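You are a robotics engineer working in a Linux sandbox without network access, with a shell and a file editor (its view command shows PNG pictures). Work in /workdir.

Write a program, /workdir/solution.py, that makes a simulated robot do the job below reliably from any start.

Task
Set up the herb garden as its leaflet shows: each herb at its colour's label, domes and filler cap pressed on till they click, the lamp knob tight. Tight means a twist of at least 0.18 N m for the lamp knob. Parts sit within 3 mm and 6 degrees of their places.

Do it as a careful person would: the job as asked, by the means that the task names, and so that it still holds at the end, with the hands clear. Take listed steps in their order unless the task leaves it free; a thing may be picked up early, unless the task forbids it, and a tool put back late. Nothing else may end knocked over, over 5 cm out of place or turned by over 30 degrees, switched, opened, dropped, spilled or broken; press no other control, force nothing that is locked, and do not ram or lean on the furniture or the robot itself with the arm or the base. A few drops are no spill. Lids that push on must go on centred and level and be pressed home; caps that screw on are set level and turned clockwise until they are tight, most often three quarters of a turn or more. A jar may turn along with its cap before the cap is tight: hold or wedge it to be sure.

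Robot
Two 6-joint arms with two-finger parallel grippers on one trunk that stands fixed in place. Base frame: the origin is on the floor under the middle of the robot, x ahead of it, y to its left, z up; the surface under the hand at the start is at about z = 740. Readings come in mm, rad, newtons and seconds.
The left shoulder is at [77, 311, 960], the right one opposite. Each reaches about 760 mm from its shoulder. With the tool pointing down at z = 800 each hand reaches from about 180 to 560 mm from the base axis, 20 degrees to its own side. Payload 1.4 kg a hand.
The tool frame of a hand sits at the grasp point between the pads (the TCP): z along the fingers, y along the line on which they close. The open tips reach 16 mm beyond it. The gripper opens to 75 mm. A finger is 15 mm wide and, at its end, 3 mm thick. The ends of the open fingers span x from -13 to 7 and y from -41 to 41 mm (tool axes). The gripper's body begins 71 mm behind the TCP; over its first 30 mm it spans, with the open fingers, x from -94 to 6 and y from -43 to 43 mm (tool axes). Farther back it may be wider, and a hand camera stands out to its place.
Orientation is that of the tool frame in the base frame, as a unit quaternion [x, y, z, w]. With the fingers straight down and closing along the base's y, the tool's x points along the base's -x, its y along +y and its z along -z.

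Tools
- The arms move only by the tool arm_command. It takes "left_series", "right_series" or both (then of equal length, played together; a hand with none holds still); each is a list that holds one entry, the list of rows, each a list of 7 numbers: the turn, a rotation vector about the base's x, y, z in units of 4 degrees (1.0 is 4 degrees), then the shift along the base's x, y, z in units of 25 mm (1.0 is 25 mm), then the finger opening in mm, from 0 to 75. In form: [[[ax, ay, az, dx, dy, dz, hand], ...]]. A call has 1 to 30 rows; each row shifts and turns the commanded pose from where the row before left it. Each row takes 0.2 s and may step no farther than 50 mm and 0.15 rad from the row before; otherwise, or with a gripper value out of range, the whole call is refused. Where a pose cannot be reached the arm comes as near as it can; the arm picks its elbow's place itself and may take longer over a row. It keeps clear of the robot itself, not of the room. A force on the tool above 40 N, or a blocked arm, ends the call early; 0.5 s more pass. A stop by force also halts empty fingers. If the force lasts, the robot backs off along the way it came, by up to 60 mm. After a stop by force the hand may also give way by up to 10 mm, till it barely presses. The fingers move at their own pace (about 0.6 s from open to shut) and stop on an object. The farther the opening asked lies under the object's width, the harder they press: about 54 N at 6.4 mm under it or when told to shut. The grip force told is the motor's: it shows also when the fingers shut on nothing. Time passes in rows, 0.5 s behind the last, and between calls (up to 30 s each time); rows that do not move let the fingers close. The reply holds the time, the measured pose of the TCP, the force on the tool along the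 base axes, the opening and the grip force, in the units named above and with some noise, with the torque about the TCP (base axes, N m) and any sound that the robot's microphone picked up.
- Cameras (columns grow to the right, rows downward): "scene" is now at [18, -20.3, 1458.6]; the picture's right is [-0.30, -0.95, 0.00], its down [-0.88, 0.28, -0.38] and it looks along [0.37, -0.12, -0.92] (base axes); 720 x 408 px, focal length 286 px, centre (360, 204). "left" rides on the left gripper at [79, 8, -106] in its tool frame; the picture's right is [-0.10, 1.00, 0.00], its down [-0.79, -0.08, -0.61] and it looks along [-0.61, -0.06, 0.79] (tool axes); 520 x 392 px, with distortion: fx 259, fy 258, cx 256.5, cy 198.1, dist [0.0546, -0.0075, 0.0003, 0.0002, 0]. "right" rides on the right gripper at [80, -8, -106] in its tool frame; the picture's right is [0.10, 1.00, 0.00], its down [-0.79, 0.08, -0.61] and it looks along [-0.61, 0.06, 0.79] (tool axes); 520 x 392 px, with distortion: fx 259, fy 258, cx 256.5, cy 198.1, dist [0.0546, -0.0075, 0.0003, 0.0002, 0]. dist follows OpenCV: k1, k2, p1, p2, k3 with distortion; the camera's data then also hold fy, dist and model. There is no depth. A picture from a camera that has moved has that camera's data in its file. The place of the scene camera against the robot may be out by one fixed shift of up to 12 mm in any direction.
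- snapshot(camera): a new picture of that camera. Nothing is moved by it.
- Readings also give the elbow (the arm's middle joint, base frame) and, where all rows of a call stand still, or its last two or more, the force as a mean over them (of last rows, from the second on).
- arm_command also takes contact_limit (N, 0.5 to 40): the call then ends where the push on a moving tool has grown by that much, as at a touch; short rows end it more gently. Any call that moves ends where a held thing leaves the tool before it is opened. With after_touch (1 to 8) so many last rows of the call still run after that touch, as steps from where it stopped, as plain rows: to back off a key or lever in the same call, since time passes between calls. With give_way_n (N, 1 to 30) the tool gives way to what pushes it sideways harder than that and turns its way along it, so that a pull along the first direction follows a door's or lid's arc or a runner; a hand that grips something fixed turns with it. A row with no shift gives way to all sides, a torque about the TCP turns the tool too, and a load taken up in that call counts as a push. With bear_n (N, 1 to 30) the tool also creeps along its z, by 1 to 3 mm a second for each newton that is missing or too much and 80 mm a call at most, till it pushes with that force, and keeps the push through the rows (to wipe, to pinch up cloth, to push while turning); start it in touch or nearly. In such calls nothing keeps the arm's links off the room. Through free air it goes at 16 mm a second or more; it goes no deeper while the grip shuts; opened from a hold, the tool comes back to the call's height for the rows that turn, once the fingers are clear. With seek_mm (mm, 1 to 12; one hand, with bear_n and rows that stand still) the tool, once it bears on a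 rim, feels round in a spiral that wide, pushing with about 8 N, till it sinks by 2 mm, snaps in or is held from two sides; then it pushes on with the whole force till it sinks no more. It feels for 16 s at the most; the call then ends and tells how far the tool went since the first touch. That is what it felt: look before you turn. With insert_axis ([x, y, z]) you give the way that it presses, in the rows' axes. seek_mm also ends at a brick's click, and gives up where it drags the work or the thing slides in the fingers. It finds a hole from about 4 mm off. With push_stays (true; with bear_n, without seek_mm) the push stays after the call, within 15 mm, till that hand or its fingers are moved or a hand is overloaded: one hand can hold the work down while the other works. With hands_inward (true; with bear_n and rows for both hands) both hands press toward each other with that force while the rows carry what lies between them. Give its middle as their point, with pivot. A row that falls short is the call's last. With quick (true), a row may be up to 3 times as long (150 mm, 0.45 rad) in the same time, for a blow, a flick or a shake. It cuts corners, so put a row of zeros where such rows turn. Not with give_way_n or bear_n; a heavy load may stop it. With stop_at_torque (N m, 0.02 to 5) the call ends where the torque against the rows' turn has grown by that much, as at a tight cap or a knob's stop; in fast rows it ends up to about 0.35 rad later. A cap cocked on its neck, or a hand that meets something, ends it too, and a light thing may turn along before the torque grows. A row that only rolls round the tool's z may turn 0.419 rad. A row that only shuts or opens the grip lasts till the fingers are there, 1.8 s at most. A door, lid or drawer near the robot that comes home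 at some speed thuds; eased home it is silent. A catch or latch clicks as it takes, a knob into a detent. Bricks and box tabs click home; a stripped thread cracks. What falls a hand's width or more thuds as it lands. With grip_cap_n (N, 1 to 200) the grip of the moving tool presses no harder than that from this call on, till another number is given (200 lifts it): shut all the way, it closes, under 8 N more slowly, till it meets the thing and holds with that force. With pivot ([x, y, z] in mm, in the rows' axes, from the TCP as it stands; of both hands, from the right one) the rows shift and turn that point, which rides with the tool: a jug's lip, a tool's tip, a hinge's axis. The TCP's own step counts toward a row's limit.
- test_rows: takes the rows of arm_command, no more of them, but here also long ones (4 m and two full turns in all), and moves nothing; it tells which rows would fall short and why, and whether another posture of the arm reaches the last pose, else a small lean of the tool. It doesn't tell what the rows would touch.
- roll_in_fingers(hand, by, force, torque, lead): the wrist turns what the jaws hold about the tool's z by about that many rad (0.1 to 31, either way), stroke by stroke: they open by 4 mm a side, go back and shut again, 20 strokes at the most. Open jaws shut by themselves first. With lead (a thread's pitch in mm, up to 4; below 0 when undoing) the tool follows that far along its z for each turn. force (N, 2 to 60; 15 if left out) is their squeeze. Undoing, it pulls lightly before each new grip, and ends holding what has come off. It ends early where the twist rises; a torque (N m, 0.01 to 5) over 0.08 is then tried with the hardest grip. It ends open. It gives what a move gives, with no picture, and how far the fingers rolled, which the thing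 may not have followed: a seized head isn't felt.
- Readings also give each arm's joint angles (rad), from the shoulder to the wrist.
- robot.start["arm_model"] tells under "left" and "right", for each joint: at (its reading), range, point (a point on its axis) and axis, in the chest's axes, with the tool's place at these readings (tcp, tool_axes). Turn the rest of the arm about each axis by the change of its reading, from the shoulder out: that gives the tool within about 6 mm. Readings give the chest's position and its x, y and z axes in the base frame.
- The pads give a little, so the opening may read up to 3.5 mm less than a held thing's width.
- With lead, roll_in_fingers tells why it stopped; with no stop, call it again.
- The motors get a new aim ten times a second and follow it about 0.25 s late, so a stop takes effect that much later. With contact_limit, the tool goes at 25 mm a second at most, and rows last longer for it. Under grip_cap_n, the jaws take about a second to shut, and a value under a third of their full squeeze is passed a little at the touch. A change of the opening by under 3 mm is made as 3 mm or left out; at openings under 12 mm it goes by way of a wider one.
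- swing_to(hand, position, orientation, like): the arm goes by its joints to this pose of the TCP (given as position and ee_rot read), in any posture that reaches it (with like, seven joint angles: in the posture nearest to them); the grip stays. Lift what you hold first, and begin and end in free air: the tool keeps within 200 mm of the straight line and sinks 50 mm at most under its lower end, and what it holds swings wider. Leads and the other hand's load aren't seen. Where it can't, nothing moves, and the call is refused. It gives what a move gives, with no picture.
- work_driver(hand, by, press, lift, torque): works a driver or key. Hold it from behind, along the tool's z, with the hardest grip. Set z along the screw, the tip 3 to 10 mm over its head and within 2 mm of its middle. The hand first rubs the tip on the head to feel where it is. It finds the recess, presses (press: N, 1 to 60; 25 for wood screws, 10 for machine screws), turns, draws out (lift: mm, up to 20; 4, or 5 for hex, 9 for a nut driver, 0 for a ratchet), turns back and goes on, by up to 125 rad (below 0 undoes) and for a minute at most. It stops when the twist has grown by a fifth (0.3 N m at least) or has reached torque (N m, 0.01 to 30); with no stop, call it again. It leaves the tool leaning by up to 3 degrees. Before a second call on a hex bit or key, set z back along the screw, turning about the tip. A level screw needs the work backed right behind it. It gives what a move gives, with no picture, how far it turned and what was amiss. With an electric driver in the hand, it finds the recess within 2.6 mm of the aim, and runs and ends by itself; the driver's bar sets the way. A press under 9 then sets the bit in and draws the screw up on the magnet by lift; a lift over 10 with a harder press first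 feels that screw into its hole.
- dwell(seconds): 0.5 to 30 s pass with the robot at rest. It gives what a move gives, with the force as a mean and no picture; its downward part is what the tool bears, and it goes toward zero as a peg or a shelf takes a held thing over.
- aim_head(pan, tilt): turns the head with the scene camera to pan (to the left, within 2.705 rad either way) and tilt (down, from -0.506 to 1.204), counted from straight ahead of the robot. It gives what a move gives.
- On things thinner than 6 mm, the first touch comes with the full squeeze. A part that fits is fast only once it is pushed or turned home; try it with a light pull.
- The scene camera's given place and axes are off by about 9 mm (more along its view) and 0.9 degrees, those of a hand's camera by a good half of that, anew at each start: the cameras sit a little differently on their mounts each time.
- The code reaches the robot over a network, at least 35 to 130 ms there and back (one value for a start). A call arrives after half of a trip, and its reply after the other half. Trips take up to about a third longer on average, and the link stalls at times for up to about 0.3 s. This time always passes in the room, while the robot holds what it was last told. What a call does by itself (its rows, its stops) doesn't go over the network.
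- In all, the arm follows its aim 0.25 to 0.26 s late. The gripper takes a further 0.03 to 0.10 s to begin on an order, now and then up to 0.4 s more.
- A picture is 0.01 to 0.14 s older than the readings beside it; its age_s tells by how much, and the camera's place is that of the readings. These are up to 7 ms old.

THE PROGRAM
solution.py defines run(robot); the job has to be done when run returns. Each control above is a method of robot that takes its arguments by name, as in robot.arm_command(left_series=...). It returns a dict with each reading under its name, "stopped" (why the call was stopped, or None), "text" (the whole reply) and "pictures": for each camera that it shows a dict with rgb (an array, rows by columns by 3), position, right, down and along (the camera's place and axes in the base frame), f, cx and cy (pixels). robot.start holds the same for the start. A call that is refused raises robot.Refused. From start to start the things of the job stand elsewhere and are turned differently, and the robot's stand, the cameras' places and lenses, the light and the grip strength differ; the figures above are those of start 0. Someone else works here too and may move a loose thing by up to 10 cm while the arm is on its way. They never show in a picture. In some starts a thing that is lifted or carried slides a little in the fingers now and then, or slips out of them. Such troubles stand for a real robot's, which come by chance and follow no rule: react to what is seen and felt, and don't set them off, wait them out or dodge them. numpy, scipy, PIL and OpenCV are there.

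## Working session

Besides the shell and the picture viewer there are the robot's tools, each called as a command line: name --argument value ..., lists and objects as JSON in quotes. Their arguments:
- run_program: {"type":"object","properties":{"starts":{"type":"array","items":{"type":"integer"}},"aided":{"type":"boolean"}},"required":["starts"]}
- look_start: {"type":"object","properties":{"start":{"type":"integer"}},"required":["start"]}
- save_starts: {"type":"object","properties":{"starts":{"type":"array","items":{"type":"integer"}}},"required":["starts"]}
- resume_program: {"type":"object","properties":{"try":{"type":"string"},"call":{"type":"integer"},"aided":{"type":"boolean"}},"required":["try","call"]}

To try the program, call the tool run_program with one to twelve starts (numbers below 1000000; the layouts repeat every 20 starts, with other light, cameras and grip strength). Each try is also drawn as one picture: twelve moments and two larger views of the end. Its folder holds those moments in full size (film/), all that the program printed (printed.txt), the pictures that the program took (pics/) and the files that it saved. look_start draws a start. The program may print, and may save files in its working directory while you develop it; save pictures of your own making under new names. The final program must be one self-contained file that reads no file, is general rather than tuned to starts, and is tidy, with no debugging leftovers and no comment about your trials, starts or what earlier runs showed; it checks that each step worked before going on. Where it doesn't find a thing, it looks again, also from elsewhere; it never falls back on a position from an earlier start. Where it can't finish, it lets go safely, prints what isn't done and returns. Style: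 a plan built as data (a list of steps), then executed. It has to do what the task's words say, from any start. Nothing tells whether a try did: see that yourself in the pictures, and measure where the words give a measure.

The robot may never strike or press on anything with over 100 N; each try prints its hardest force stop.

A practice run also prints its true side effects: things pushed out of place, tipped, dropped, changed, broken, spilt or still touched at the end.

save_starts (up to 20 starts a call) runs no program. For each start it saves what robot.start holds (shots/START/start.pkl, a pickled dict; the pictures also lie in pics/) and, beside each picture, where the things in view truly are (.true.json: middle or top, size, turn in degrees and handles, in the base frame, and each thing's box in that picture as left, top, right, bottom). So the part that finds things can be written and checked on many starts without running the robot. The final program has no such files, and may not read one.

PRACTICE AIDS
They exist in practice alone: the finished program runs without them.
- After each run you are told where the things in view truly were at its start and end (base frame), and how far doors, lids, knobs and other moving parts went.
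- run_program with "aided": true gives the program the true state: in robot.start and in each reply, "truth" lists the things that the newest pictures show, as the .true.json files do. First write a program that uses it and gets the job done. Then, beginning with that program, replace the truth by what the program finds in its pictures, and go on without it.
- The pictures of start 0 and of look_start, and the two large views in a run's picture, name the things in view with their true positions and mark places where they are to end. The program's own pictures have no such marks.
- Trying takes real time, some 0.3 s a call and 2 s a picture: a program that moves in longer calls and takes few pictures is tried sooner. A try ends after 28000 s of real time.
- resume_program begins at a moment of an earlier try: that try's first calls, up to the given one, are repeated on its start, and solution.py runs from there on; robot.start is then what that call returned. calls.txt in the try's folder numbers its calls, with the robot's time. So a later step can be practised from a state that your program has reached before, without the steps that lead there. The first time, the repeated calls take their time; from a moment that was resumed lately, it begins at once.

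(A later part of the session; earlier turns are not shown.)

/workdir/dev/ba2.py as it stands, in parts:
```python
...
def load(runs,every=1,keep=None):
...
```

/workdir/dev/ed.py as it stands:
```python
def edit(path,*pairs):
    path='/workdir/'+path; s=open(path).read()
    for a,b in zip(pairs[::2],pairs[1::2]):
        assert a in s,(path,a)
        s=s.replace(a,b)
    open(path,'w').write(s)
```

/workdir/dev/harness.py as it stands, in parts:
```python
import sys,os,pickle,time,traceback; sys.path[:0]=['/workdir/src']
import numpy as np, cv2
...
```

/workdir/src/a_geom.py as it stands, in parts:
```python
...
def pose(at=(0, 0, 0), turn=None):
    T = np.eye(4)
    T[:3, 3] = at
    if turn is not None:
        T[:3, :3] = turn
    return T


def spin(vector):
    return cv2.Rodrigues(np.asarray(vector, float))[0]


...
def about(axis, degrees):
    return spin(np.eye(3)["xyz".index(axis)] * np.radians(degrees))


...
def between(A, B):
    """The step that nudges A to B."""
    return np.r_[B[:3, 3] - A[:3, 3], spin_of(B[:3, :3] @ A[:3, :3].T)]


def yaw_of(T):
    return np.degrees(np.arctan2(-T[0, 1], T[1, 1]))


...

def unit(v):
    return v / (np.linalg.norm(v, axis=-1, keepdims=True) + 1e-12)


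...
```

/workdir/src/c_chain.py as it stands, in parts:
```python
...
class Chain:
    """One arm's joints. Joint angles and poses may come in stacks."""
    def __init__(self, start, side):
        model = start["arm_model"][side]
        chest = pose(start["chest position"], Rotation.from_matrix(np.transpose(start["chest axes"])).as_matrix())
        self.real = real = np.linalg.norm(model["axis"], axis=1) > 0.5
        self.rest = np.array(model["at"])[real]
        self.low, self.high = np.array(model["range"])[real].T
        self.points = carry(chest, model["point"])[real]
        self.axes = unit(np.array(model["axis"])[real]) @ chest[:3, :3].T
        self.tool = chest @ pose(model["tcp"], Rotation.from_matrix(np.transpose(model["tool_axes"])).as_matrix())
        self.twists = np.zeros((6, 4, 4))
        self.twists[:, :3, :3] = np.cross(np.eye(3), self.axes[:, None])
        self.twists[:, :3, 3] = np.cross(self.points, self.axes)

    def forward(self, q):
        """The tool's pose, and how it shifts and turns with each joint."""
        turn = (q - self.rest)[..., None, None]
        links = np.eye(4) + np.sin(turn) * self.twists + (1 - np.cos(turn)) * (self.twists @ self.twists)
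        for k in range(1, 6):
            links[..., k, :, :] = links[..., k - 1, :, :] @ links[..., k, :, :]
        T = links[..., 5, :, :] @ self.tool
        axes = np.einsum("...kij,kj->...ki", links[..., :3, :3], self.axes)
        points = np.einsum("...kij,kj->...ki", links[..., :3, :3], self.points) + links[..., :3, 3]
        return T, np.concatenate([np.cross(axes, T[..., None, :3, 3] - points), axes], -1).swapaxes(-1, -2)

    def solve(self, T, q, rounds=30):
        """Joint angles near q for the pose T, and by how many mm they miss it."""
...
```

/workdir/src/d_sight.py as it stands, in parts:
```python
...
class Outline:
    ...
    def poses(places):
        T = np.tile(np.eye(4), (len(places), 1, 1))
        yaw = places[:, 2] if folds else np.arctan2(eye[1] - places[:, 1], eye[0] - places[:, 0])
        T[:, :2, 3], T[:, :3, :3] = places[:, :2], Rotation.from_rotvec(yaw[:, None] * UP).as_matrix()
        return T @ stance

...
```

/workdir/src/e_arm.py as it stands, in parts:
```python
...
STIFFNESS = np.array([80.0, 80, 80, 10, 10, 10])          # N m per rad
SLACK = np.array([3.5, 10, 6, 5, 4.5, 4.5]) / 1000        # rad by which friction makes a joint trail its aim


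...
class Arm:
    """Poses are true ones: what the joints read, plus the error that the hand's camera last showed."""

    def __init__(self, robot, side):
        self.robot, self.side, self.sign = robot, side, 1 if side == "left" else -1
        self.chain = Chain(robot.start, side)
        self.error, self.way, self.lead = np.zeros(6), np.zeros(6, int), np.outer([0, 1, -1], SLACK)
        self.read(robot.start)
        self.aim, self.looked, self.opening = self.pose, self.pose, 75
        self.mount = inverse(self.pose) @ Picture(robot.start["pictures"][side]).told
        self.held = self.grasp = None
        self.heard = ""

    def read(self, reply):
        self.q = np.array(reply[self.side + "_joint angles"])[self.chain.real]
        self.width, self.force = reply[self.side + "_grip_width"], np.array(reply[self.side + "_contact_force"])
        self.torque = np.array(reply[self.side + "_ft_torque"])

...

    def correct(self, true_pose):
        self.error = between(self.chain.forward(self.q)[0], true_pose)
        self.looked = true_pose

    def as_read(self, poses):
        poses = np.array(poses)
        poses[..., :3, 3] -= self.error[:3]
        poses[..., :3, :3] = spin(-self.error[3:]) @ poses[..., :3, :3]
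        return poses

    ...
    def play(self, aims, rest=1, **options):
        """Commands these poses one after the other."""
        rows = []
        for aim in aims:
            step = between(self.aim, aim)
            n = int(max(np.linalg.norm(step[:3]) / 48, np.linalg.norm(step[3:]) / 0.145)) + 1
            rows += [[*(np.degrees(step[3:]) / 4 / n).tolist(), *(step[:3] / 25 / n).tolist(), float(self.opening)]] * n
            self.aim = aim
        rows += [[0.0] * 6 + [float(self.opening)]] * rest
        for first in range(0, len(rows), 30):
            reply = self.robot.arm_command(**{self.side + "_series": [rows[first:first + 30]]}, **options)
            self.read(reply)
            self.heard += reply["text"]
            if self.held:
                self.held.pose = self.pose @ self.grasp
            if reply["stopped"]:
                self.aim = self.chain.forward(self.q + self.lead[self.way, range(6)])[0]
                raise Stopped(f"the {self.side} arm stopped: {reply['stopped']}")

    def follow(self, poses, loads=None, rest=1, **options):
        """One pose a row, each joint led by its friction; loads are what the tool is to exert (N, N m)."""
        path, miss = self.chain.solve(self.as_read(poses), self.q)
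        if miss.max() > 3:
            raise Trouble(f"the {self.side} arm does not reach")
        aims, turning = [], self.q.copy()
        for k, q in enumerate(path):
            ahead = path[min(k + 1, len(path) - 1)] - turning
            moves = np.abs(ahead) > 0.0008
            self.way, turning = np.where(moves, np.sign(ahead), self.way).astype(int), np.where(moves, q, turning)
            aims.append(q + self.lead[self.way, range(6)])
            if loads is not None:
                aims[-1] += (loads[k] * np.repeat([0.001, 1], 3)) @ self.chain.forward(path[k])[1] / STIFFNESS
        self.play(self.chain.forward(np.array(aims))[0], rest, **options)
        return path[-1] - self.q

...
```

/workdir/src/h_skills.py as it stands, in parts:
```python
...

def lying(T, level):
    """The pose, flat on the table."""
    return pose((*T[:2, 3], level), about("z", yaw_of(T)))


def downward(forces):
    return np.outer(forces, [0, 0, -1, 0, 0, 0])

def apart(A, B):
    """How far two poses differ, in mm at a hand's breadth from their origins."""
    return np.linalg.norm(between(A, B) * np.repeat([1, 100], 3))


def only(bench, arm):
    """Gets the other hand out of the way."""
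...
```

```bash
cd /workdir/dev; cat > t31.py <<'E'
import sys,glob,pickle,re,numpy as np
sys.path[:0]=['/workdir/src']
from e_arm import *
D={}
for run in sorted(glob.glob('/workdir/runs/024_start*')):
    st=pickle.load(open(run+'/start.pkl','rb')); L={}
    for l in open(run+'/log.txt'):
        m=re.match(r'(\d+) \d+s (\S+) [lr] tcp.*fix\[(.*?)\]',l)
        if m: L[int(m[1])]=(m[2],np.array(m[3].split(),float))
    for f in sorted(glob.glob(run+'/looks/0*.pkl')):
        n=int(f[-8:-4]); raw,S,side,truth=pickle.load(open(f,'rb')); a=S['arms'][side=='right']
        if not L[n][1].any(): continue
        D.setdefault((run[-7:],side),dict(chain=Chain(st,side),rows=[]))['rows'].append(dict(n=n,who=L[n][0],q=a['q'],e=a['error'],way=a['way'],held=None if a['held'] is None else S['things'][a['held']][0],force=a['force'],torque=a['torque'],aim=a['aim']))
pickle.dump(D,open('err.pkl','wb'))
E
python t31.py; cat > t32.py <<'E'
import sys,pickle; sys.path[:0]=['/workdir/src']
from e_arm import *
np.set_printoptions(precision=2,suppress=True,linewidth=170)
D=pickle.load(open('err.pkl','rb')); DG=np.repeat([1,57.3],3)
def feats(c,r,kind):
    T,J=c.forward(r['q']); R=T[:3,:3]
    F=[J*0.03, np.kron(np.eye(2),R)*np.r_[3,3,3,.02,.02,.02], np.eye(6)[:,:3]*3]
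    if 'w' in kind: F.append(J*r['way']*0.005)
    if 'g' in kind:
        for back in (0,200):
            p=R@np.array([0,0,-back]); tau=(J[:3]+np.cross(J[3:].T,p).T)[2]
            F.append(J*tau/np.array([400,400,400,100,100,100])*0.02)
    if 'q' in kind: F.append(J*(r['q']-c.rest)*0.02)
    if 's' in kind: F+= [J*np.sin(r['q'])*0.02,J*np.cos(r['q'])*0.02]
    if 't' in kind: F+= [J*np.sin(2*r['q'])*0.01,J*np.cos(2*r['q'])*0.01]
    return np.hstack(F)
W=np.r_[1,1,1,150,150,150]
for kind in ('','w','g','q','wg','wq','wgq','wgs','wgst'):
    out=[];P=[]
    for k,d in D.items():
        if k[0] in('_start5','start15'): continue
        rows=[r for r in d['rows'] if 'push' not in r['who'] and 'draw' not in r['who']]
        A=np.array([feats(d['chain'],r,kind) for r in rows]); e=np.array([r['e'] for r in rows])
        a=(A*W[:,None]).reshape(-1,A.shape[2]); b=(e*W).ravel(); w=np.ones(len(b))
        for _ in range(4):
            x=np.linalg.solve(a.T@(a*w[:,None])+2*np.eye(a.shape[1]),a.T@(w*b)); w=1/(1+((b-a@x)/3)**2)
        out.append(e-A@x); P.append(x)
        if kind=='': print(k,len(rows),e.mean(0)*DG,e.std(0)*DG)
    o=np.vstack(out); print(kind.ljust(5),1.48*np.median(np.abs(o),0)*DG,np.percentile(np.abs(o),98,0)*DG)
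    if kind=='wg': P=np.array(P); print(' way',P[:,15:21].mean(0)*5,P[:,15:21].std(0)*5,'\n g',P[:,21:33].mean(0),P[:,21:33].std(0))
E
python t32.py
```

```text
('_start1', 'right') 115 [-0.06 -4.01 -0.53 -0.55  0.24 -0.77] [2.37 1.55 1.25 0.27 0.26 0.19]
('_start1', 'left') 148 [ 3.59  6.65 -4.48  2.46  1.57  1.29] [1.31 4.44 2.44 0.98 0.72 0.6 ]
('start13', 'right') 75 [-1.01  0.03 -0.34 -0.38 -2.24  2.28] [1.93 3.03 1.84 0.79 0.4  0.75]
('start13', 'left') 144 [ 2.63  6.03 -3.71  0.91  2.03  2.47] [2.69 4.05 2.33 0.96 0.75 0.3 ]
('start14', 'right') 101 [ 2.27 -8.59 -7.5  -2.19  4.5  -2.19] [3.18 4.67 3.79 1.23 0.65 0.49]
('start14', 'left') 110 [ 0.72  1.89  0.66  0.67 -1.68  1.73] [0.85 1.1  1.01 0.25 0.29 0.18]
('start16', 'right') 116 [ 0.44 -3.48 -0.73  0.64  0.97 -1.43] [1.21 1.77 1.22 0.49 0.51 0.32]
('start16', 'left') 132 [ 3.01  4.19 -3.21  0.92  1.   -5.84] [1.63 2.15 2.14 1.15 0.49 0.36]
('start17', 'right') 17 [ 0.25 -1.24 -2.84 -2.71 -0.41  2.54] [0.91 1.27 0.66 0.14 0.23 0.26]
('start17', 'left') 88 [ 0.31 -0.03 -1.59 -1.5  -0.47  0.45] [2.34 1.   1.31 0.13 0.54 0.18]
('start18', 'right') 103 [ 1.67  3.11 -1.66 -0.07 -1.52  1.85] [2.36 1.7  1.86 0.39 0.35 0.23]
('start18', 'left') 123 [-1.89 -3.39 -1.56 -1.36 -2.81  2.7 ] [1.33 3.64 1.65 0.53 0.38 0.16]
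('start19', 'right') 81 [ 2.72 -7.95 -4.01 -1.53  2.69  1.56] [2.04 3.81 2.86 0.89 0.25 0.31]
('start19', 'left') 130 [ 1.21  5.08 -1.72  1.17 -0.07  1.64] [1.57 2.6  1.84 0.48 0.39 0.43]
('_start2', 'right') 68 [ 0.32 -0.93  0.38 -0.99 -1.18  0.72] [1.83 1.33 1.11 0.51 0.46 0.3 ]
('_start2', 'left') 128 [ 2.42  3.25 -1.94  1.16  0.15 -1.92] [0.71 2.36 1.16 0.38 0.23 0.13]
('_start3', 'right') 136 [ 1.48 -1.96  0.15 -0.34 -1.18  1.46] [2.17 1.08 1.04 0.5  0.33 0.28]
('_start3', 'left') 150 [ 2.1   4.49 -4.1   1.97  1.18 -1.62] [1.09 3.02 2.08 0.66 0.35 0.2 ]
('_start4', 'right') 76 [ 0.37 -0.46  0.    2.3  -0.97  0.44] [3.59 1.66 1.1  0.19 0.55 0.47]
('_start4', 'left') 105 [ 1.51  5.64 -5.01  3.02  1.35  2.39] [4.69 3.11 2.24 0.93 0.71 1.29]
      [0.87 1.22 0.96 0.22 0.16 0.2 ] [2.82 3.11 2.82 0.99 0.93 1.17]
w     [0.64 0.77 0.85 0.21 0.16 0.15] [2.62 2.87 2.69 0.97 0.96 1.16]
g     [0.82 1.19 0.87 0.21 0.15 0.2 ] [2.76 3.01 2.72 0.82 0.83 1.12]
q     [0.89 1.16 0.89 0.2  0.16 0.2 ] [2.66 3.06 2.63 0.83 0.85 1.16]
wg    [0.6  0.71 0.73 0.2  0.15 0.15] [2.64 2.61 2.46 0.8  0.81 1.19]
 way [-2.   -0.89 -0.11 -0.03 -0.48 -0.41] [0.35 0.25 0.29 0.47 0.38 0.59] 
 g [ 0.    0.11 -0.18 -0.07 -0.34  0.    0.   -0.49 -0.46  0.07  0.19  0.  ] [0.   0.43 0.35 0.21 0.37 0.09 0.   0.47 0.54 0.57 0.43 0.09]
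wq    [0.65 0.69 0.77 0.19 0.16 0.15] [2.41 2.63 2.43 0.8  0.88 1.27]
wgq   [0.63 0.69 0.73 0.19 0.15 0.15] [2.41 2.52 2.27 0.81 0.78 1.16]
wgs   [0.61 0.66 0.7  0.2  0.16 0.14] [2.42 2.46 2.19 0.81 0.77 1.1 ]
wgst  [0.6  0.67 0.69 0.19 0.16 0.14] [2.35 2.47 2.19 0.81 0.8  1.09]
```

```bash
cd /workdir; cp -r src /tmp/src_024; cat > /tmp/e.py <<'E'
import sys; sys.path[:0]=['/workdir/dev']
from ed import edit
edit('src/c_chain.py','''        self.twists = np.zeros((6, 4, 4))
        self.twists[:, :3, :3] = np.cross(np.eye(3), self.axes[:, None])
        self.twists[:, :3, 3] = np.cross(self.points, self.axes)
''','''        self.twists = np.zeros((6, 4, 4))
        self.twists[:, :3, :3] = np.cross(np.eye(3), self.axes[:, None])
        self.bend(np.zeros(15))

    def bend(self, flaws):
        """Shifts the joints' zeros (6 numbers), the tool on the wrist (6) and the whole arm (3)."""
        self.rest, self.points = self.rest - flaws[:6], self.points + flaws[12:]
        self.tool = pose(flaws[12:]) @ self.tool @ pose(flaws[6:9], spin(flaws[9:12]))
        self.twists[:, :3, 3] = np.cross(self.points, self.axes)

    def bending(self, q):
        """How the tool shifts and turns with each flaw."""
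        T, J = self.forward(q)
        return np.c_[J, np.kron(np.eye(2), T[:3, :3]), np.eye(6, 3)]
''')
edit('src/e_arm.py','''SLACK = np.array([3.5, 10, 6, 5, 4.5, 4.5]) / 1000        # rad by which friction makes a joint trail its aim
''','''SLACK = np.array([5.5, 11, 6, 5, 5, 5]) / 1000            # rad by which a joint trails its aim
PLAY = np.array([2, 0.9, 0, 0, 0.5, 0.4]) / 1000          # rad by which it trails its reading
FLAWS = np.diag(np.repeat([0.03, 3, 0.02, 3], [6, 3, 3, 3]))
UNSTEADY = np.diag(np.repeat([0.9, 0.004], 3))            # what steady flaws leave unexplained of the tool's pose
''','''    """Poses are true ones: what the joints read, plus the error that the hand's camera last showed."""
''','''    """Poses are true ones. They come from the joints by a chain whose flaws are learnt from the hand's camera,
    plus the error that the last picture still showed."""
''','''        self.chain = Chain(robot.start, side)
''','''        self.chain, self.ideal, self.doubt = Chain(robot.start, side), Chain(robot.start, side), FLAWS ** 2
        self.q = self.ideal.rest
''','''        self.q = np.array(reply[self.side + "_joint angles"])[self.chain.real]
''','''        angles = np.array(reply[self.side + "_joint angles"])[self.chain.real]
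        self.q = np.clip(self.q, angles - PLAY, angles + PLAY)
''','''    def correct(self, true_pose):
        self.error = between(self.chain.forward(self.q)[0], true_pose)
        self.looked = true_pose
''','''    def spread(self):
        """How far the tool's pose may be out."""
        slopes = self.chain.bending(self.q)
        return np.linalg.cholesky(slopes @ self.doubt @ slopes.T + UNSTEADY ** 2)

    def learn(self, q, true_pose):
        """Takes in where the tool was seen at these joint angles; a surprise counts for less."""
        slopes, miss = self.chain.bending(q), between(self.chain.forward(q)[0], true_pose)
        known = slopes @ self.doubt @ slopes.T
        surprise = miss @ np.linalg.solve(known + UNSTEADY ** 2, miss)
        gain = self.doubt @ slopes.T @ np.linalg.inv(known + UNSTEADY ** 2 * (1 + surprise / 3))
        self.chain.bend(gain @ miss)
        self.doubt = self.doubt - gain @ slopes @ self.doubt + (FLAWS / 300) ** 2

    def correct(self, true_pose):
        self.learn(self.q, true_pose)
        self.error = between(self.chain.forward(self.q)[0], true_pose)
''','self.aim, self.looked, self.opening = self.pose, self.pose, 75','self.aim, self.opening = self.pose, 75',
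'self.aim = self.chain.forward(self.q + self.lead[self.way, range(6)])[0]','self.aim = self.ideal.forward(self.q + self.lead[self.way, range(6)])[0]',
'self.play(self.chain.forward(np.array(aims))[0], rest, **options)','self.play(self.ideal.forward(np.array(aims))[0], rest, **options)',
'''        path, miss = self.chain.solve(self.as_read(poses), self.q)
''','''        self.error = self.error * np.exp(-(apart(self.pose, poses[-1]) / 80) ** 2)
        path, miss = self.chain.solve(self.as_read(poses), self.q)
''')
edit('src/h_skills.py','''def apart(A, B):
    """How far two poses differ, in mm at a hand's breadth from their origins."""
    return np.linalg.norm(between(A, B) * np.repeat([1, 100], 3))


''','','''def lying(T, level):
    """The pose, flat on the table."""
    return pose((*T[:2, 3], level), about("z", yaw_of(T)))


''','')
edit('src/a_geom.py','''def yaw_of(T):''','''def apart(A, B):
    """How far two poses differ, in mm at a hand's breadth from their origins."""
    return np.linalg.norm(between(A, B) * np.repeat([1, 100], 3))


def yaw_of(T):''','''def unit(v):''','''def lying(T, level):
    """The pose, flat on the table."""
    return pose((*T[:2, 3], level), about("z", yaw_of(T)))


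def unit(v):''')
E
python /tmp/e.py; cat dev/t19.py | head -40; ls runs/024_start2/pics | head -12; ls runs/024_start2/looks | grep s0; python - <<'E'
import pickle
r=pickle.load(open('/workdir/runs/024_start2/looks/s0004.pkl','rb')); print(r[0].keys()); print(r[1]['arms'][0].keys()); print(r[3][0])
E
```

```text
from vis import *
from f_bench import *
TRUE["knob"]=[(582,195)]; TRUE["mat"]=[(492,-40)]
print(len(hand_points(30)))
class R: 
    def __init__(s,st): s.start=st
for s in map(int,sys.argv[1:]):
    st=pickle.load(open(f'/workdir/shots/{s}/start.pkl','rb')); B=Bench(R(st))
    L=pickle.load(open(f'/workdir/runs/010_start{s}/log.pkl','rb')); t0=time.time()
    Q=[Picture(L[i][2]) for i in (0,1,2,3,5,6,7)]; E=[L[i] for i in (1,2,3,5,6,7)]
    B.robot.aim_head=lambda **k:None
    Arm.glide=lambda *a:None
    def fingers(a,o):
        e=E.pop(0); a.q=a.chain.solve(e[3][0],a.q)[0]; a.width=e[3][2]
    Arm.fingers=fingers; B.snap=lambda c:Q.pop(0) if c!='scene' or len(Q)==7 else Picture(L[0][2])
    g=B.gather
    def gather(p,sc=()):
        g(p,sc); print(B.lacking(),end=' ')
    B.gather=gather
    B.survey()
    D=np.array([t.pose[:2,3]-min(TRUE[t.name],key=lambda q:np.hypot(*(q-t.pose[:2,3]))) for t in B.things])
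    print(s,'level %.1f'%B.level,D.mean(0),D.std(0),np.abs(D-D.mean(0)).max(0),B.herbs,[round(yaw_of(t.pose)) for t in B.things if t.kind.folds],'%.0fs'%(time.time()-t0))
000_left.json
000_left.png
000_right.json
000_right.png
000_scene.json
000_scene.png
005_scene.json
005_scene.png
008_scene.json
008_scene.png
011_scene.json
011_scene.png
s0004.pkl
s0006.pkl
s0008.pkl
s0011.pkl
s0014.pkl
s0017.pkl
s0021.pkl
s0024.pkl
s0027.pkl
s0439.pkl
s0636.pkl
s0640.pkl
s0644.pkl
s0648.pkl
dict_keys(['position', 'right', 'down', 'along', 'f', 'cx', 'cy', 'age_s', 'rgb'])
dict_keys(['side', 'sign', 'error', 'way', 'lead', 'q', 'width', 'force', 'torque', 'aim', 'looked', 'opening', 'mount', 'grasp', 'held'])
{'name': 'water pump', 'centre': [510.0, 265.0, 771.0], 'size': [40.0, 28.0, 44.0], 'yaw': -90.0, 'tilt': 0, 'foot_top_z': [749.0, 793.0]}
```

```bash
cd /workdir; ls; ls src dev; wc -l src/*; ls runs | tail -30
```

```text
dev
pics
runs
shots
solution.py
src
start0
tab.py
dev:
__pycache__
ba.py
ba1.pkl
ba2.pkl
ba2.py
base.py
cam.py
crop.py
dims.json
ed.py
err.pkl
fing.pkl
geo2.py
harness.py
kin.py
kitp.py
lk.py
mont.py
st.sh
survey.pkl
t1.py
t10.py
t11.py
t12.py
t13.py
t14.py
t15.py
t16.py
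t17.py
t18.py
t19.py
t2.py
t20.py
t21.py
t22.py
t23.py
t24.py
t25.py
t26.py
t27.py
t28.py
t3.py
t30.py
t31.py
t32.py
t4.py
t5.py
t6.py
t7.py
t8.py
t9.py
vis.py
x_knob.py
zm.py
zr.py

src:
__pycache__
a_geom.py
b_kit.py
c_chain.py
d_sight.py
e_arm.py
f_bench.py
g_way.py
h_skills.py
i_job.py
      0 src/__pycache__
    313 src/a_geom.py
    118 src/b_kit.py
     64 src/c_chain.py
    192 src/d_sight.py
    145 src/e_arm.py
    256 src/f_bench.py
    116 src/g_way.py
    250 src/h_skills.py
    101 src/i_job.py
   1555 total
010_start11
010_start12
010_start3
011_start0
012_start0
013_start0
014_start0
014_start3
015_start0
015_start3
016_start0
017_start0
018_start0
019_start0
020_start0
021_start0
022_start0
023_start0
024_start1
024_start13
024_start14
024_start15
024_start16
024_start17
024_start18
024_start19
024_start2
024_start3
024_start4
024_start5wc: src/__pycache__: Is a directory
```

```bash
cd /workdir; cat src/a_geom.py src/b_kit.py
```

```text
import contextlib
import dataclasses
import functools
import itertools

import cv2
import numpy as np
from scipy.linalg import block_diag
from scipy.ndimage import maximum_filter1d
from scipy.spatial import ConvexHull
from scipy.spatial.transform import Rotation

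# ---------------------------------------------------------------- poses (4 x 4, mm)

UP = np.array([0.0, 0.0, 1.0])
TABLE = 745.0                                             # roughly; the pictures tell the rest


def pose(at=(0, 0, 0), turn=None):
    T = np.eye(4)
    T[:3, 3] = at
    if turn is not None:
        T[:3, :3] = turn
    return T


def spin(vector):
    return cv2.Rodrigues(np.asarray(vector, float))[0]


def spin_of(turn):
    return Rotation.from_matrix(turn[:3, :3]).as_rotvec()


def about(axis, degrees):
    return spin(np.eye(3)["xyz".index(axis)] * np.radians(degrees))


def inverse(T):
    return pose(-T[:3, :3].T @ T[:3, 3], T[:3, :3].T)


def carry(T, points):
    return np.asarray(points, float) @ T[:3, :3].T + T[:3, 3]


def nudged(T, step):
    """T shifted by step[:3] and turned about its own origin by step[3:], in the outer axes."""
    return pose(T[:3, 3] + step[:3], spin(step[3:]) @ T[:3, :3])


def between(A, B):
    """The step that nudges A to B."""
    return np.r_[B[:3, 3] - A[:3, 3], spin_of(B[:3, :3] @ A[:3, :3].T)]


def apart(A, B):
    """How far two poses differ, in mm at a hand's breadth from their origins."""
    return np.linalg.norm(between(A, B) * np.repeat([1, 100], 3))


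def yaw_of(T):
    return np.degrees(np.arctan2(-T[0, 1], T[1, 1]))


def lean_of(T):
    return np.degrees(np.arccos(np.clip(T[2, 2], -1, 1)))


def raised(T, height):
    return pose(height * UP) @ T


def lying(T, level):
    """The pose, flat on the table."""
    return pose((*T[:2, 3], level), about("z", yaw_of(T)))


def unit(v):
    return v / (np.linalg.norm(v, axis=-1, keepdims=True) + 1e-12)


# ---------------------------------------------------------------- shapes

MAT, GLASS, SHEEN = (122, 98, 80), (134, 134, 120), (200, 185, 165)


def ring(radius, z, half=(0, 0), at=(0, 0), n=10):
    """The line at `radius` round a rectangle of `half` sides: a circle, a rounded or (n = 0) a sharp rectangle."""
    points = []
    for k, sign in enumerate(np.array([(1, 1), (-1, 1), (-1, -1), (1, -1)])):
        if n == 0:
            points.append(sign * (np.array(half) + radius))
            continue
        for a in (k + np.arange(n + any(half)) / n) * np.pi / 2:
            points.append(sign * half + radius * np.array([np.cos(a), np.sin(a)]))
    return np.c_[np.array(points) + at, np.full(len(points), float(z))]


def sweep(profile, half=(0, 0), at=(0, 0), n=10, tube=False):
    """A solid from rings (radius, z), listed from the bottom out, up and in again."""
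    rings = [ring(r, z, half, at, n) for r, z in profile]
    m, count = len(rings[0]), len(rings)
    faces = []
    for k in range(count if tube else count - 1):
        a, b = k * m, (k + 1) % count * m
        for i in range(m):
            j = (i + 1) % m
            faces += [(a + i, a + j, b + j), (a + i, b + j, b + i)]
    if not tube:
        top = (count - 1) * m
        for i in range(1, m - 1):
            faces += [(0, i + 1, i), (top, top + i, top + i + 1)]
    return np.vstack(rings), np.array(faces)


def block(half, low, high, at=(0, 0)):
    return sweep([(0, low), (0, high)], half, at, 0)


def frame(half, wall, low, high, at=(0, 0)):
    return sweep([(0, low), (wall, low), (wall, high), (0, high)], half, at, 0, True)


def hull(points):
    points = np.array(points, float)
    h = ConvexHull(points, qhull_options="QJ")
    faces = h.simplices.copy()
    a, b, c = points[faces].transpose(1, 0, 2)
    flip = np.sum(np.cross(b - a, c - a) * h.equations[:, :3], 1) < 0
    faces[flip] = faces[flip, ::-1]
    return points, faces


def patch(line):
    """A flat mark that looks up: a label, or the mouth of a hole."""
    return line + 0.02 * UP, np.array([(0, i, i + 1) for i in range(1, len(line) - 1)])


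class Shape:
    """Coloured solids; gives the edges that a camera would see, and what a ray meets."""

    def __init__(self, solids):
        self.clear, self.shiny = solids[0][0] == GLASS, solids[0][0] == SHEEN
        starts = np.cumsum([0] + [len(points) for _, (points, _) in solids])
        self.points = np.vstack([points for _, (points, _) in solids])
        self.faces = np.vstack([faces + start for (_, (_, faces)), start in zip(solids, starts)])
        self.colours = np.vstack([np.tile(colour, (len(faces), 1)) for colour, (_, faces) in solids]).astype(float)
        a, b, c = self.points[self.faces].transpose(1, 0, 2)
        self.normals = unit(np.cross(b - a, c - a))
        sides = {}
        for k, face in enumerate(self.faces.tolist()):
            for i, j in zip(face, face[1:] + face[:1]):
                sides[i, j] = k
        edges = np.array([(i, j, k, sides.get((j, i), k)) for (i, j), k in sides.items() if i < j or (j, i) not in sides])
        bend = np.sum(self.normals[edges[:, 2]] * self.normals[edges[:, 3]], 1)
        bend[edges[:, 2] == edges[:, 3]] = 0
        edges, self.sharp = edges[bend < 0.99999], bend[bend < 0.99999] < 0.6
        self.ends, self.left, self.right = edges[:, :2], self.normals[edges[:, 2]], self.normals[edges[:, 3]]
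        self.middle = (self.points.min(0) + self.points.max(0)) / 2
        self.radius = np.linalg.norm(self.points - self.middle, axis=1).max()

    def outline(self, eye, focal, spacing):
        """Edge numbers and places along them, about `spacing` pixels apart, seen from `eye`."""
        a, b = self.points[self.ends].transpose(1, 0, 2)
        sight = eye - (a + b) / 2
        distance = np.maximum(np.linalg.norm(sight, axis=1), 30)
        left, right = np.sum(self.left * sight, 1) > 0, np.sum(self.right * sight, 1) > 0
        seen = np.flatnonzero((left != right) | (self.sharp & left & right))
        length = np.linalg.norm(np.cross((b - a)[seen], unit(sight[seen])), axis=1) * focal / distance[seen]
        total = np.r_[0, np.cumsum(length)]
        marks = np.arange(spacing / 2, total[-1], spacing)
        k = np.searchsorted(total, marks) - 1
        return seen[k], (marks - total[k]) / length[k]

    @functools.lru_cache(maxsize=None)
    def skin(self, spacing):
        """Points all over the faces, about so far apart."""
        found = []
        for a, b, c in self.points[self.faces]:
            n = int(np.linalg.norm([b - a, c - b, a - c], axis=1).max() / spacing * 2) + 1
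            i, j = np.nonzero(np.add.outer(range(n + 1), range(n + 1)) <= n)
            found.append(a + np.outer(i / n, b - a) + np.outer(j / n, c - a))
        found = np.vstack([self.points] + found)
        return found[np.unique(np.round(found / spacing), axis=0, return_index=True)[1]]

    def cast(self, eye, rays):
        """For unit rays from `eye`: the numbers of those that meet a face, how far off, and which face."""
        towards = self.middle - eye
        near = np.flatnonzero(towards @ towards - np.maximum(rays @ towards, 0) ** 2 < self.radius ** 2)
        front = np.flatnonzero(np.sum((self.points[self.faces[:, 0]] - eye) * self.normals, 1) < 0)
        if not len(near) or not len(front):
            return near[:0], near[:0], near[:0]
        a, b, c = (self.points[self.faces[front]] - eye).transpose(1, 0, 2)
        u, v, w = (rays[near] @ np.cross(p, q).T for p, q in ((b, a), (c, b), (a, c)))
        i, j = np.nonzero((u >= 0) & (v >= 0) & (w >= 0))
        return near[i], np.sum(a * np.cross(c, b), 1)[j] / (u[i, j] + v[i, j] + w[i, j] + 1e-9), front[j]


class Ground(Shape):
    """The mat: its rim is a landmark, and it hides nothing."""

    def outline(self, eye, focal, spacing):
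        return super().outline(eye, focal, 2.5 * spacing)

    def cast(self, eye, rays):
        return np.zeros((3, 0), int)


def cast(things, eye, rays):
    """Distance, shaded colour and number (-1: none) of the first thing on each ray; things are (shape, pose)."""
    depth, colour, owner = np.full(len(rays), 1e4), np.tile(np.array(MAT, float), (len(rays), 1)), np.full(len(rays), -1)
    for k, (shape, T) in enumerate(things):
        i, far, face = shape.cast(carry(inverse(T), eye), rays @ T[:3, :3])
        order = np.argsort(-far)
        order = order[far[order] < depth[i[order]]]
        i, face = i[order], face[order]
        depth[i], owner[i] = far[order], k
        colour[i] = shape.colours[face] * (1 - (0.15 if shape.clear else 0.38) * (1 - shape.normals[face] @ T[2, :3]))[:, None]
    return depth, colour, owner


# ---------------------------------------------------------------- pictures

def hues(colour):
    """Log brightness, redness and yellowness."""
    red, green, blue = np.moveaxis(np.maximum(np.asarray(colour, np.float32)[..., :3], 0), -1, 0)
    total = red + green + blue + 60
    return np.stack([np.log(total), (red - green) / total, (green - blue) / total], -1)


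def kinship(seen, expected):
    """From 1 for hues that the same stuff shows in some light, to 0."""
    miss, vivid = (seen - expected) ** 2, 0.022 + 0.3 * np.linalg.norm(expected[..., 1:], axis=-1)
    return np.exp(-0.5 * (miss[..., 0] / 0.3 ** 2 + (miss[..., 1] + miss[..., 2]) / vivid ** 2))


class Picture:
    """tone holds the colours, balanced on the mat, and as a fourth channel the green tint of clear plastic."""

    def __init__(self, data):
        self.rgb = np.asarray(data["rgb"])
        self.height, self.width = self.rgb.shape[:2]
        self.focal = np.array([data["f"], data.get("fy", data["f"])], float)
        self.centre = np.array([data["cx"], data["cy"]], float) - 0.5 * ("dist" not in data)
        self.dist = np.array(data.get("dist", np.zeros(5)), float)
        axes = np.array([data["right"], data["down"], data["along"]], float).T
        self.told = pose(data["position"], Rotation.from_matrix(axes).as_matrix())
        self.pose = self.told
        tone = cv2.GaussianBlur(self.rgb.astype(np.float32), (0, 0), 0.6)
        grid = np.mgrid[4:self.width:6, 4:self.height:6].reshape(2, -1).T
        x, y, _ = self.on_level(grid, TABLE).T
        colours = tone[grid[:, 1], grid[:, 0]][(np.abs(x - 480) < 200) & (np.abs(y) < 360)]
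        mat = np.array(MAT) * (0.97, 1.04, 1.08)
        for width in (0.03, 0.02, 0.015, 0.015):
            weight = np.exp(-0.5 * np.sum(((hues(colours) - hues(mat)) / [10 * width, width, width]) ** 2, 1))
            mat = (weight @ colours + 10 * mat) / (weight.sum() + 10)
        tone *= MAT / mat
        tint = cv2.GaussianBlur(np.clip(-2000 * hues(tone)[..., 1], -160, 10), (0, 0), 1.2)
        self.tone = np.dstack([tone, tint])

    def blurred(self, sigma):
        return cv2.GaussianBlur(self.tone, (0, 0), max(sigma, 0.1))

    def pixels(self, local):
        """Pixels of points given in the camera's frame."""
        flat = local[..., :2] / np.maximum(local[..., 2:], 1e-3)
        r2 = np.minimum(np.sum(flat ** 2, -1, keepdims=True), 3)
        k1, k2, p1, p2, k3 = self.dist
        x, y = flat[..., :1], flat[..., 1:]
        skew = np.concatenate([2 * p1 * x * y + p2 * (r2 + 2 * x * x), p1 * (r2 + 2 * y * y) + 2 * p2 * x * y], -1)
        return (flat * (1 + r2 * (k1 + r2 * (k2 + r2 * k3))) + skew) * self.focal + self.centre

    def project(self, points):
        return self.pixels(carry(inverse(self.pose), points))

    def rays(self, pixels):
        K = np.array([[self.focal[0], 0, self.centre[0]], [0, self.focal[1], self.centre[1]], [0, 0, 1]])
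        flat = cv2.undistortPoints(np.asarray(pixels, float).reshape(-1, 1, 2), K, self.dist)[:, 0]
        return unit(np.c_[flat, np.ones(len(flat))] @ self.pose[:3, :3].T)

    def on_level(self, pixels, z):
        rays, eye = self.rays(pixels), self.pose[:3, 3]
        return eye + rays * ((z - eye[2]) / np.minimum(rays[:, 2:], -1e-3))

    def inside(self, pixels, border=3):
        return np.all((pixels > border) & (pixels < [self.width - 1 - border, self.height - 1 - border]), -1)

    def sample(self, pixels, image=None):
        pixels = np.asarray(pixels, np.float32)
        grid = pixels.reshape(len(pixels), -1, 2)
        image = self.tone if image is None else image
        out = np.vstack([cv2.remap(image, g[..., 0], g[..., 1], cv2.INTER_LINEAR, borderMode=cv2.BORDER_REPLICATE)
                         for g in np.array_split(grid, len(grid) // 30000 + 1)])
        return out.reshape(pixels.shape[:-1] + image.shape[2:])

    def edges(self, pixels, normals, contrast, reach, floor=2.0):
        """For each point the offset of the likeliest edge along its normal, and that edge's weight (0: none)."""
        steps = np.arange(-reach - 1, reach + 1.01, 0.5)
        line = pixels[:, None] + steps[:, None] * normals[:, None]
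        side = 1.2 * normals[:, None, ::-1] * [1, -1]
        colour = (self.sample(line - side) + self.sample(line) + self.sample(line + side)) / 3
        change = colour[:, 2:] - colour[:, :-2]
        known = np.linalg.norm(contrast, axis=1, keepdims=True) > 12
        slope = np.where(known, np.einsum("nkc,nc->nk", change, unit(contrast)), np.linalg.norm(change[..., :3], axis=2)) / 3 ** 0.5
        before, at, after, steps = slope[:, :-2], slope[:, 1:-1], slope[:, 2:], steps[2:-2]
        peak = (at >= before) & (at > after) & (at > floor)
        merit = peak * np.sqrt(np.abs(at)) * np.exp(-0.5 * (steps / (0.6 * reach)) ** 2)
        row, k = np.arange(len(pixels)), merit.argmax(1)
        before, at, after = before[row, k], at[row, k], after[row, k]
        offset = steps[k] + 0.25 * (after - before) / np.maximum(2 * at - before - after, 1e-6)
        found = peak[row, k]
        return np.where(found, offset, 0), found * np.where(known[:, 0], 1, 0.3) * at ** 2 / (at ** 2 + (2.5 * floor) ** 2)
from a_geom import *

# ---------------------------------------------------------------- the kit (mm; origins at the middle of the foot, x to the back)

WHITE, PALE, GREY, BLACK = (245, 236, 225), (180, 172, 160), (153, 153, 143), (66, 63, 60)
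STEEL, RUBBER, HOLE = (170, 165, 155), (48, 48, 48), (60, 49, 40)
BLUE, FOAM, SOIL = (80, 135, 182), (42, 102, 152), (50, 34, 22)
HERBS = {"basil": (80, 150, 68), "dill": (234, 185, 57), "thyme": (144, 91, 163), "chive": (234, 126, 59)}
HOLES = [(36, -52), (36, 52), (-26, -52), (-26, 52)]
LABELS = [(5.2, -52.2), (5.2, 52.2), (-58.4, -52.2), (-58.4, 52.2)]
FILLER, SOCKET, PUMP_POCKET, FILTER_POCKET = (-44, 0), (85, 0), (0, 22), (0, -24)
TANK, RIM, FLOOR, DECK_TOP = (68.1, 88.2), 58, 6, 12


def slab(half, corner, profile, at=(0, 0), n=5):
    return sweep([(corner + out, z) for out, z in profile], np.subtract(half, corner), at, n)


def handle(half, x, low, high):
    return slab(half, 2.5, [(0, low), (0, high - 2.5), (-0.7, high - 0.7), (-2.4, high)], (x, 0), 2)


def deck_solids(herbs=()):
    return ([(GREY, slab(TANK, 16, [(0, 7), (0, DECK_TOP)])), (GREY, handle((18.4, 5), 7, DECK_TOP, 29)),
             (HOLE, patch(ring(10.2, DECK_TOP, at=FILLER)))] + [(HOLE, patch(ring(16.6, DECK_TOP, at=at))) for at in HOLES]
            + [(HERBS[herb], patch(ring(0, DECK_TOP, (4.1, 18), at, 0))) for herb, at in zip(herbs, LABELS)])


class Kind:
    """A sort of part. folds: how many ways round it looks the same (0: round); tips: the height at which the fingertips
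    hold it; widths: its width between them, by the tool's yaw on it; squeeze: the grip that it takes (N)."""

    def __init__(self, solids, count=1, folds=0, tips=None, widths=None, squeeze=None, hold=0, shape=Shape):
        self.solids, self.shape, self.count, self.folds = solids, shape(solids), count, folds
        self.tips, self.widths, self.squeeze, self.hold = tips, widths, squeeze, hold
        self.height = self.shape.points[:, 2].max()


KIT = {
    "tank": Kind([(WHITE, slab(TANK, 16, [(0, 0), (0, RIM), (-4, RIM), (-4, FLOOR)])), (WHITE, frame((7.2, 12.5), 6.3, 20, 56, SOCKET)),
                  (PALE, patch(ring(12, FLOOR, np.subtract(TANK, 16), n=5))),
                  (GREY, frame((15, 21), 4, FLOOR, 16, PUMP_POCKET)), (GREY, frame((17.8, 7.9), 3, FLOOR, 17.7, FILTER_POCKET))],
                 folds=1, tips=36, widths={90: 4}, squeeze=50, hold=-66),
    "deck": Kind(deck_solids(), folds=1, tips=15, widths={0: 10}, squeeze=50, hold=3),
    "lamp": Kind([(WHITE, slab((32, 75), 14, [(-1.5, 0), (0, 1.5), (0, 10.1), (-1.5, 11.6)])), (GREY, handle((20.6, 5.8), 13.3, 11.6, 26.8)),
                  (WHITE, block((20.4, 13), 0, 10.7, (52.4, 0))), (WHITE, frame((5.5, 8.2), 6.8, 0, 18.3, SOCKET))],
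                 folds=1, tips=14.5, widths={0: 11.6}, squeeze=50, hold=13.7),
    "mast": Kind([(SHEEN, slab((6.9, 11.9), 1.2, [(0, 0), (0, 135.5)], n=1)), (BLACK, block((5.4, 8.2), 135.5, 153.7)),
                  (STEEL, sweep([(2.7, 153.7), (2.7, 168)], n=4))], folds=2, tips=100, widths={0: 24, 90: 14}, squeeze=35),
    "pump": Kind([(BLACK, block((14, 19.8), 0, 31.2)), (GREY, sweep([(4.5, 31.2), (4.5, 44)], n=5))],
                 folds=2, tips=16, widths={0: 40, 90: 28}, squeeze=25),
    "filter": Kind([(FOAM, block((17, 7), 0, 34))], folds=2, tips=18, widths={0: 14, 90: 34}, squeeze=25),
    "basket": Kind([(WHITE, sweep([(12.1, 0), (16.7, 38), (20.6, 38), (20.6, 45.8), (19.6, 47.6), (14.4, 47.6), (13.2, 46), (9.5, 4)]))],
                   count=4, tips=41, widths={0: 41}, squeeze=10),
    **{herb: Kind([(SOIL, sweep([(9.2, 0), (12.3, 36), (12.4, 50.2)])), (colour, sweep([(12.5, 50.2), (12.5, 56)]))],
                  tips=47, widths={0: 25}, squeeze=6) for herb, colour in HERBS.items()},
    "cap": Kind([(BLUE, sweep([(13, 8), (13, 18.8), (11.5, 20.5)])), (RUBBER, sweep([(9, 0), (9, 8)]))], tips=11, widths={0: 26}, squeeze=15),
    "knob": Kind([(BLACK, sweep([(7.7, 0), (7.7, 5), (12.2, 5), (12.2, 16)])), ((5, 5, 5), patch(ring(3, 16, n=5)))],
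                 tips=5.5, widths={0: 24.5}, squeeze=25),
    "dome": Kind([(GLASS, sweep([(22.9, 0), (22.2, 23), (20.4, 28), (13.3, 33.8), (1, 35.8)]))],
                 count=4, tips=12, widths={0: 47}, squeeze=8),
    "holder": Kind([(STEEL, sweep([(11.2, 0), (14.6, 0), (14.6, 14), (11.2, 14)], tube=True))], count=0),
    "stand": Kind([(STEEL, frame((7.8, 12.9), 4, 0, 17.8))], count=0, folds=2),
    "mat": Kind([(MAT, slab((169.5, 349.5), 19.5, [(0, -9), (0, 0)]))], count=0, folds=2, shape=Ground),
}
STANDS_IN = {"mast": "stand", **{herb: "holder" for herb in HERBS}}
MAST_IN_STAND = Shape(KIT["mast"].solids + KIT["stand"].solids)
TANK_IN_SHADE = Shape(KIT["tank"].solids[:2] + [(HOLE, patch(ring(16, RIM, np.subtract(TANK, 16), n=5)))])


class Thing:
    """Something in the room. host is what it has been built onto."""

    def __init__(self, name, T, shape=None):
        self.name, self.kind, self.pose = name, KIT.get(name), T
        self.shape = shape or self.kind.shape
        self.host = None

    @property
    def middle(self):
        return carry(self.pose, self.shape.middle)

    def covers(self, other):
        """Whether the other's middle lies over this thing's ground plan."""
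        plan = carry(self.pose, self.shape.points)[:, :2].astype(np.float32)
        return cv2.pointPolygonTest(cv2.convexHull(plan), other.middle[:2].tolist(), True) > -6


# ---------------------------------------------------------------- the hand (tool frame)

# Cuts through a finger: z, then x of its edges near to and far from the camera, then y of its inner and outer face.
FINGER = np.array([(-63.3, 8.6, -89.7, 3.1, 22.6), (-54.2, 7.7, -67.8, 2.7, 22.7), (-31, 6.1, -48.5, 2.3, 14.9),
                   (-12.2, 6.1, -30.7, 0.7, 7), (15.7, 5.1, -7.6, 0, 2.6)])
TIP = np.array([-1.5, 0, 15.7])


def finger(side, pad=0.0):
    cuts = FINGER + pad * np.array([0.5, 1, -1, -1, 1])
    points = np.array([[(near, inner, z), (near, outer, z), (far, outer, z), (far, inner, z)] for z, near, far, inner, outer in cuts])
    faces = sweep([(0, z) for z in cuts[:, 0]], (1, 1), n=0)[1]
    return Shape([(RUBBER, (points.reshape(-1, 3) * [1, side, 1], faces[:, ::side]))])


FINGERS = {side: finger(side) for side in (1, -1)}
SCREENS = {side: finger(side, 1.0) for side in (1, -1)}
BODY = Shape([(RUBBER, block((53, 50), -101, -60, (-43, 0))), (RUBBER, block((45, 42), -190, -101, (-44, 0)))])
CAMERA = Shape([(RUBBER, hull([(x + dx, y, z + dz) for x, z, r in ((82, -109, 17), (5, -170, 10))
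                               for dx in (-r, r) for dz in (-r, r) for y in (-r - 8, r + 8)]))])


def hand_parts(tool, width):
    """What of a hand hides things from its camera."""
    return [Thing("finger", tool @ pose((0, side * width / 2, 0)), SCREENS[side]) for side in (1, -1)] + [Thing("hand", tool, BODY)]


def hand_points(width):
    """Points all over a hand that is open so wide."""
    return np.vstack([FINGERS[side].skin(5) + (0, side * width / 2, 0) for side in (1, -1)] + [BODY.skin(12), CAMERA.skin(10)])
```

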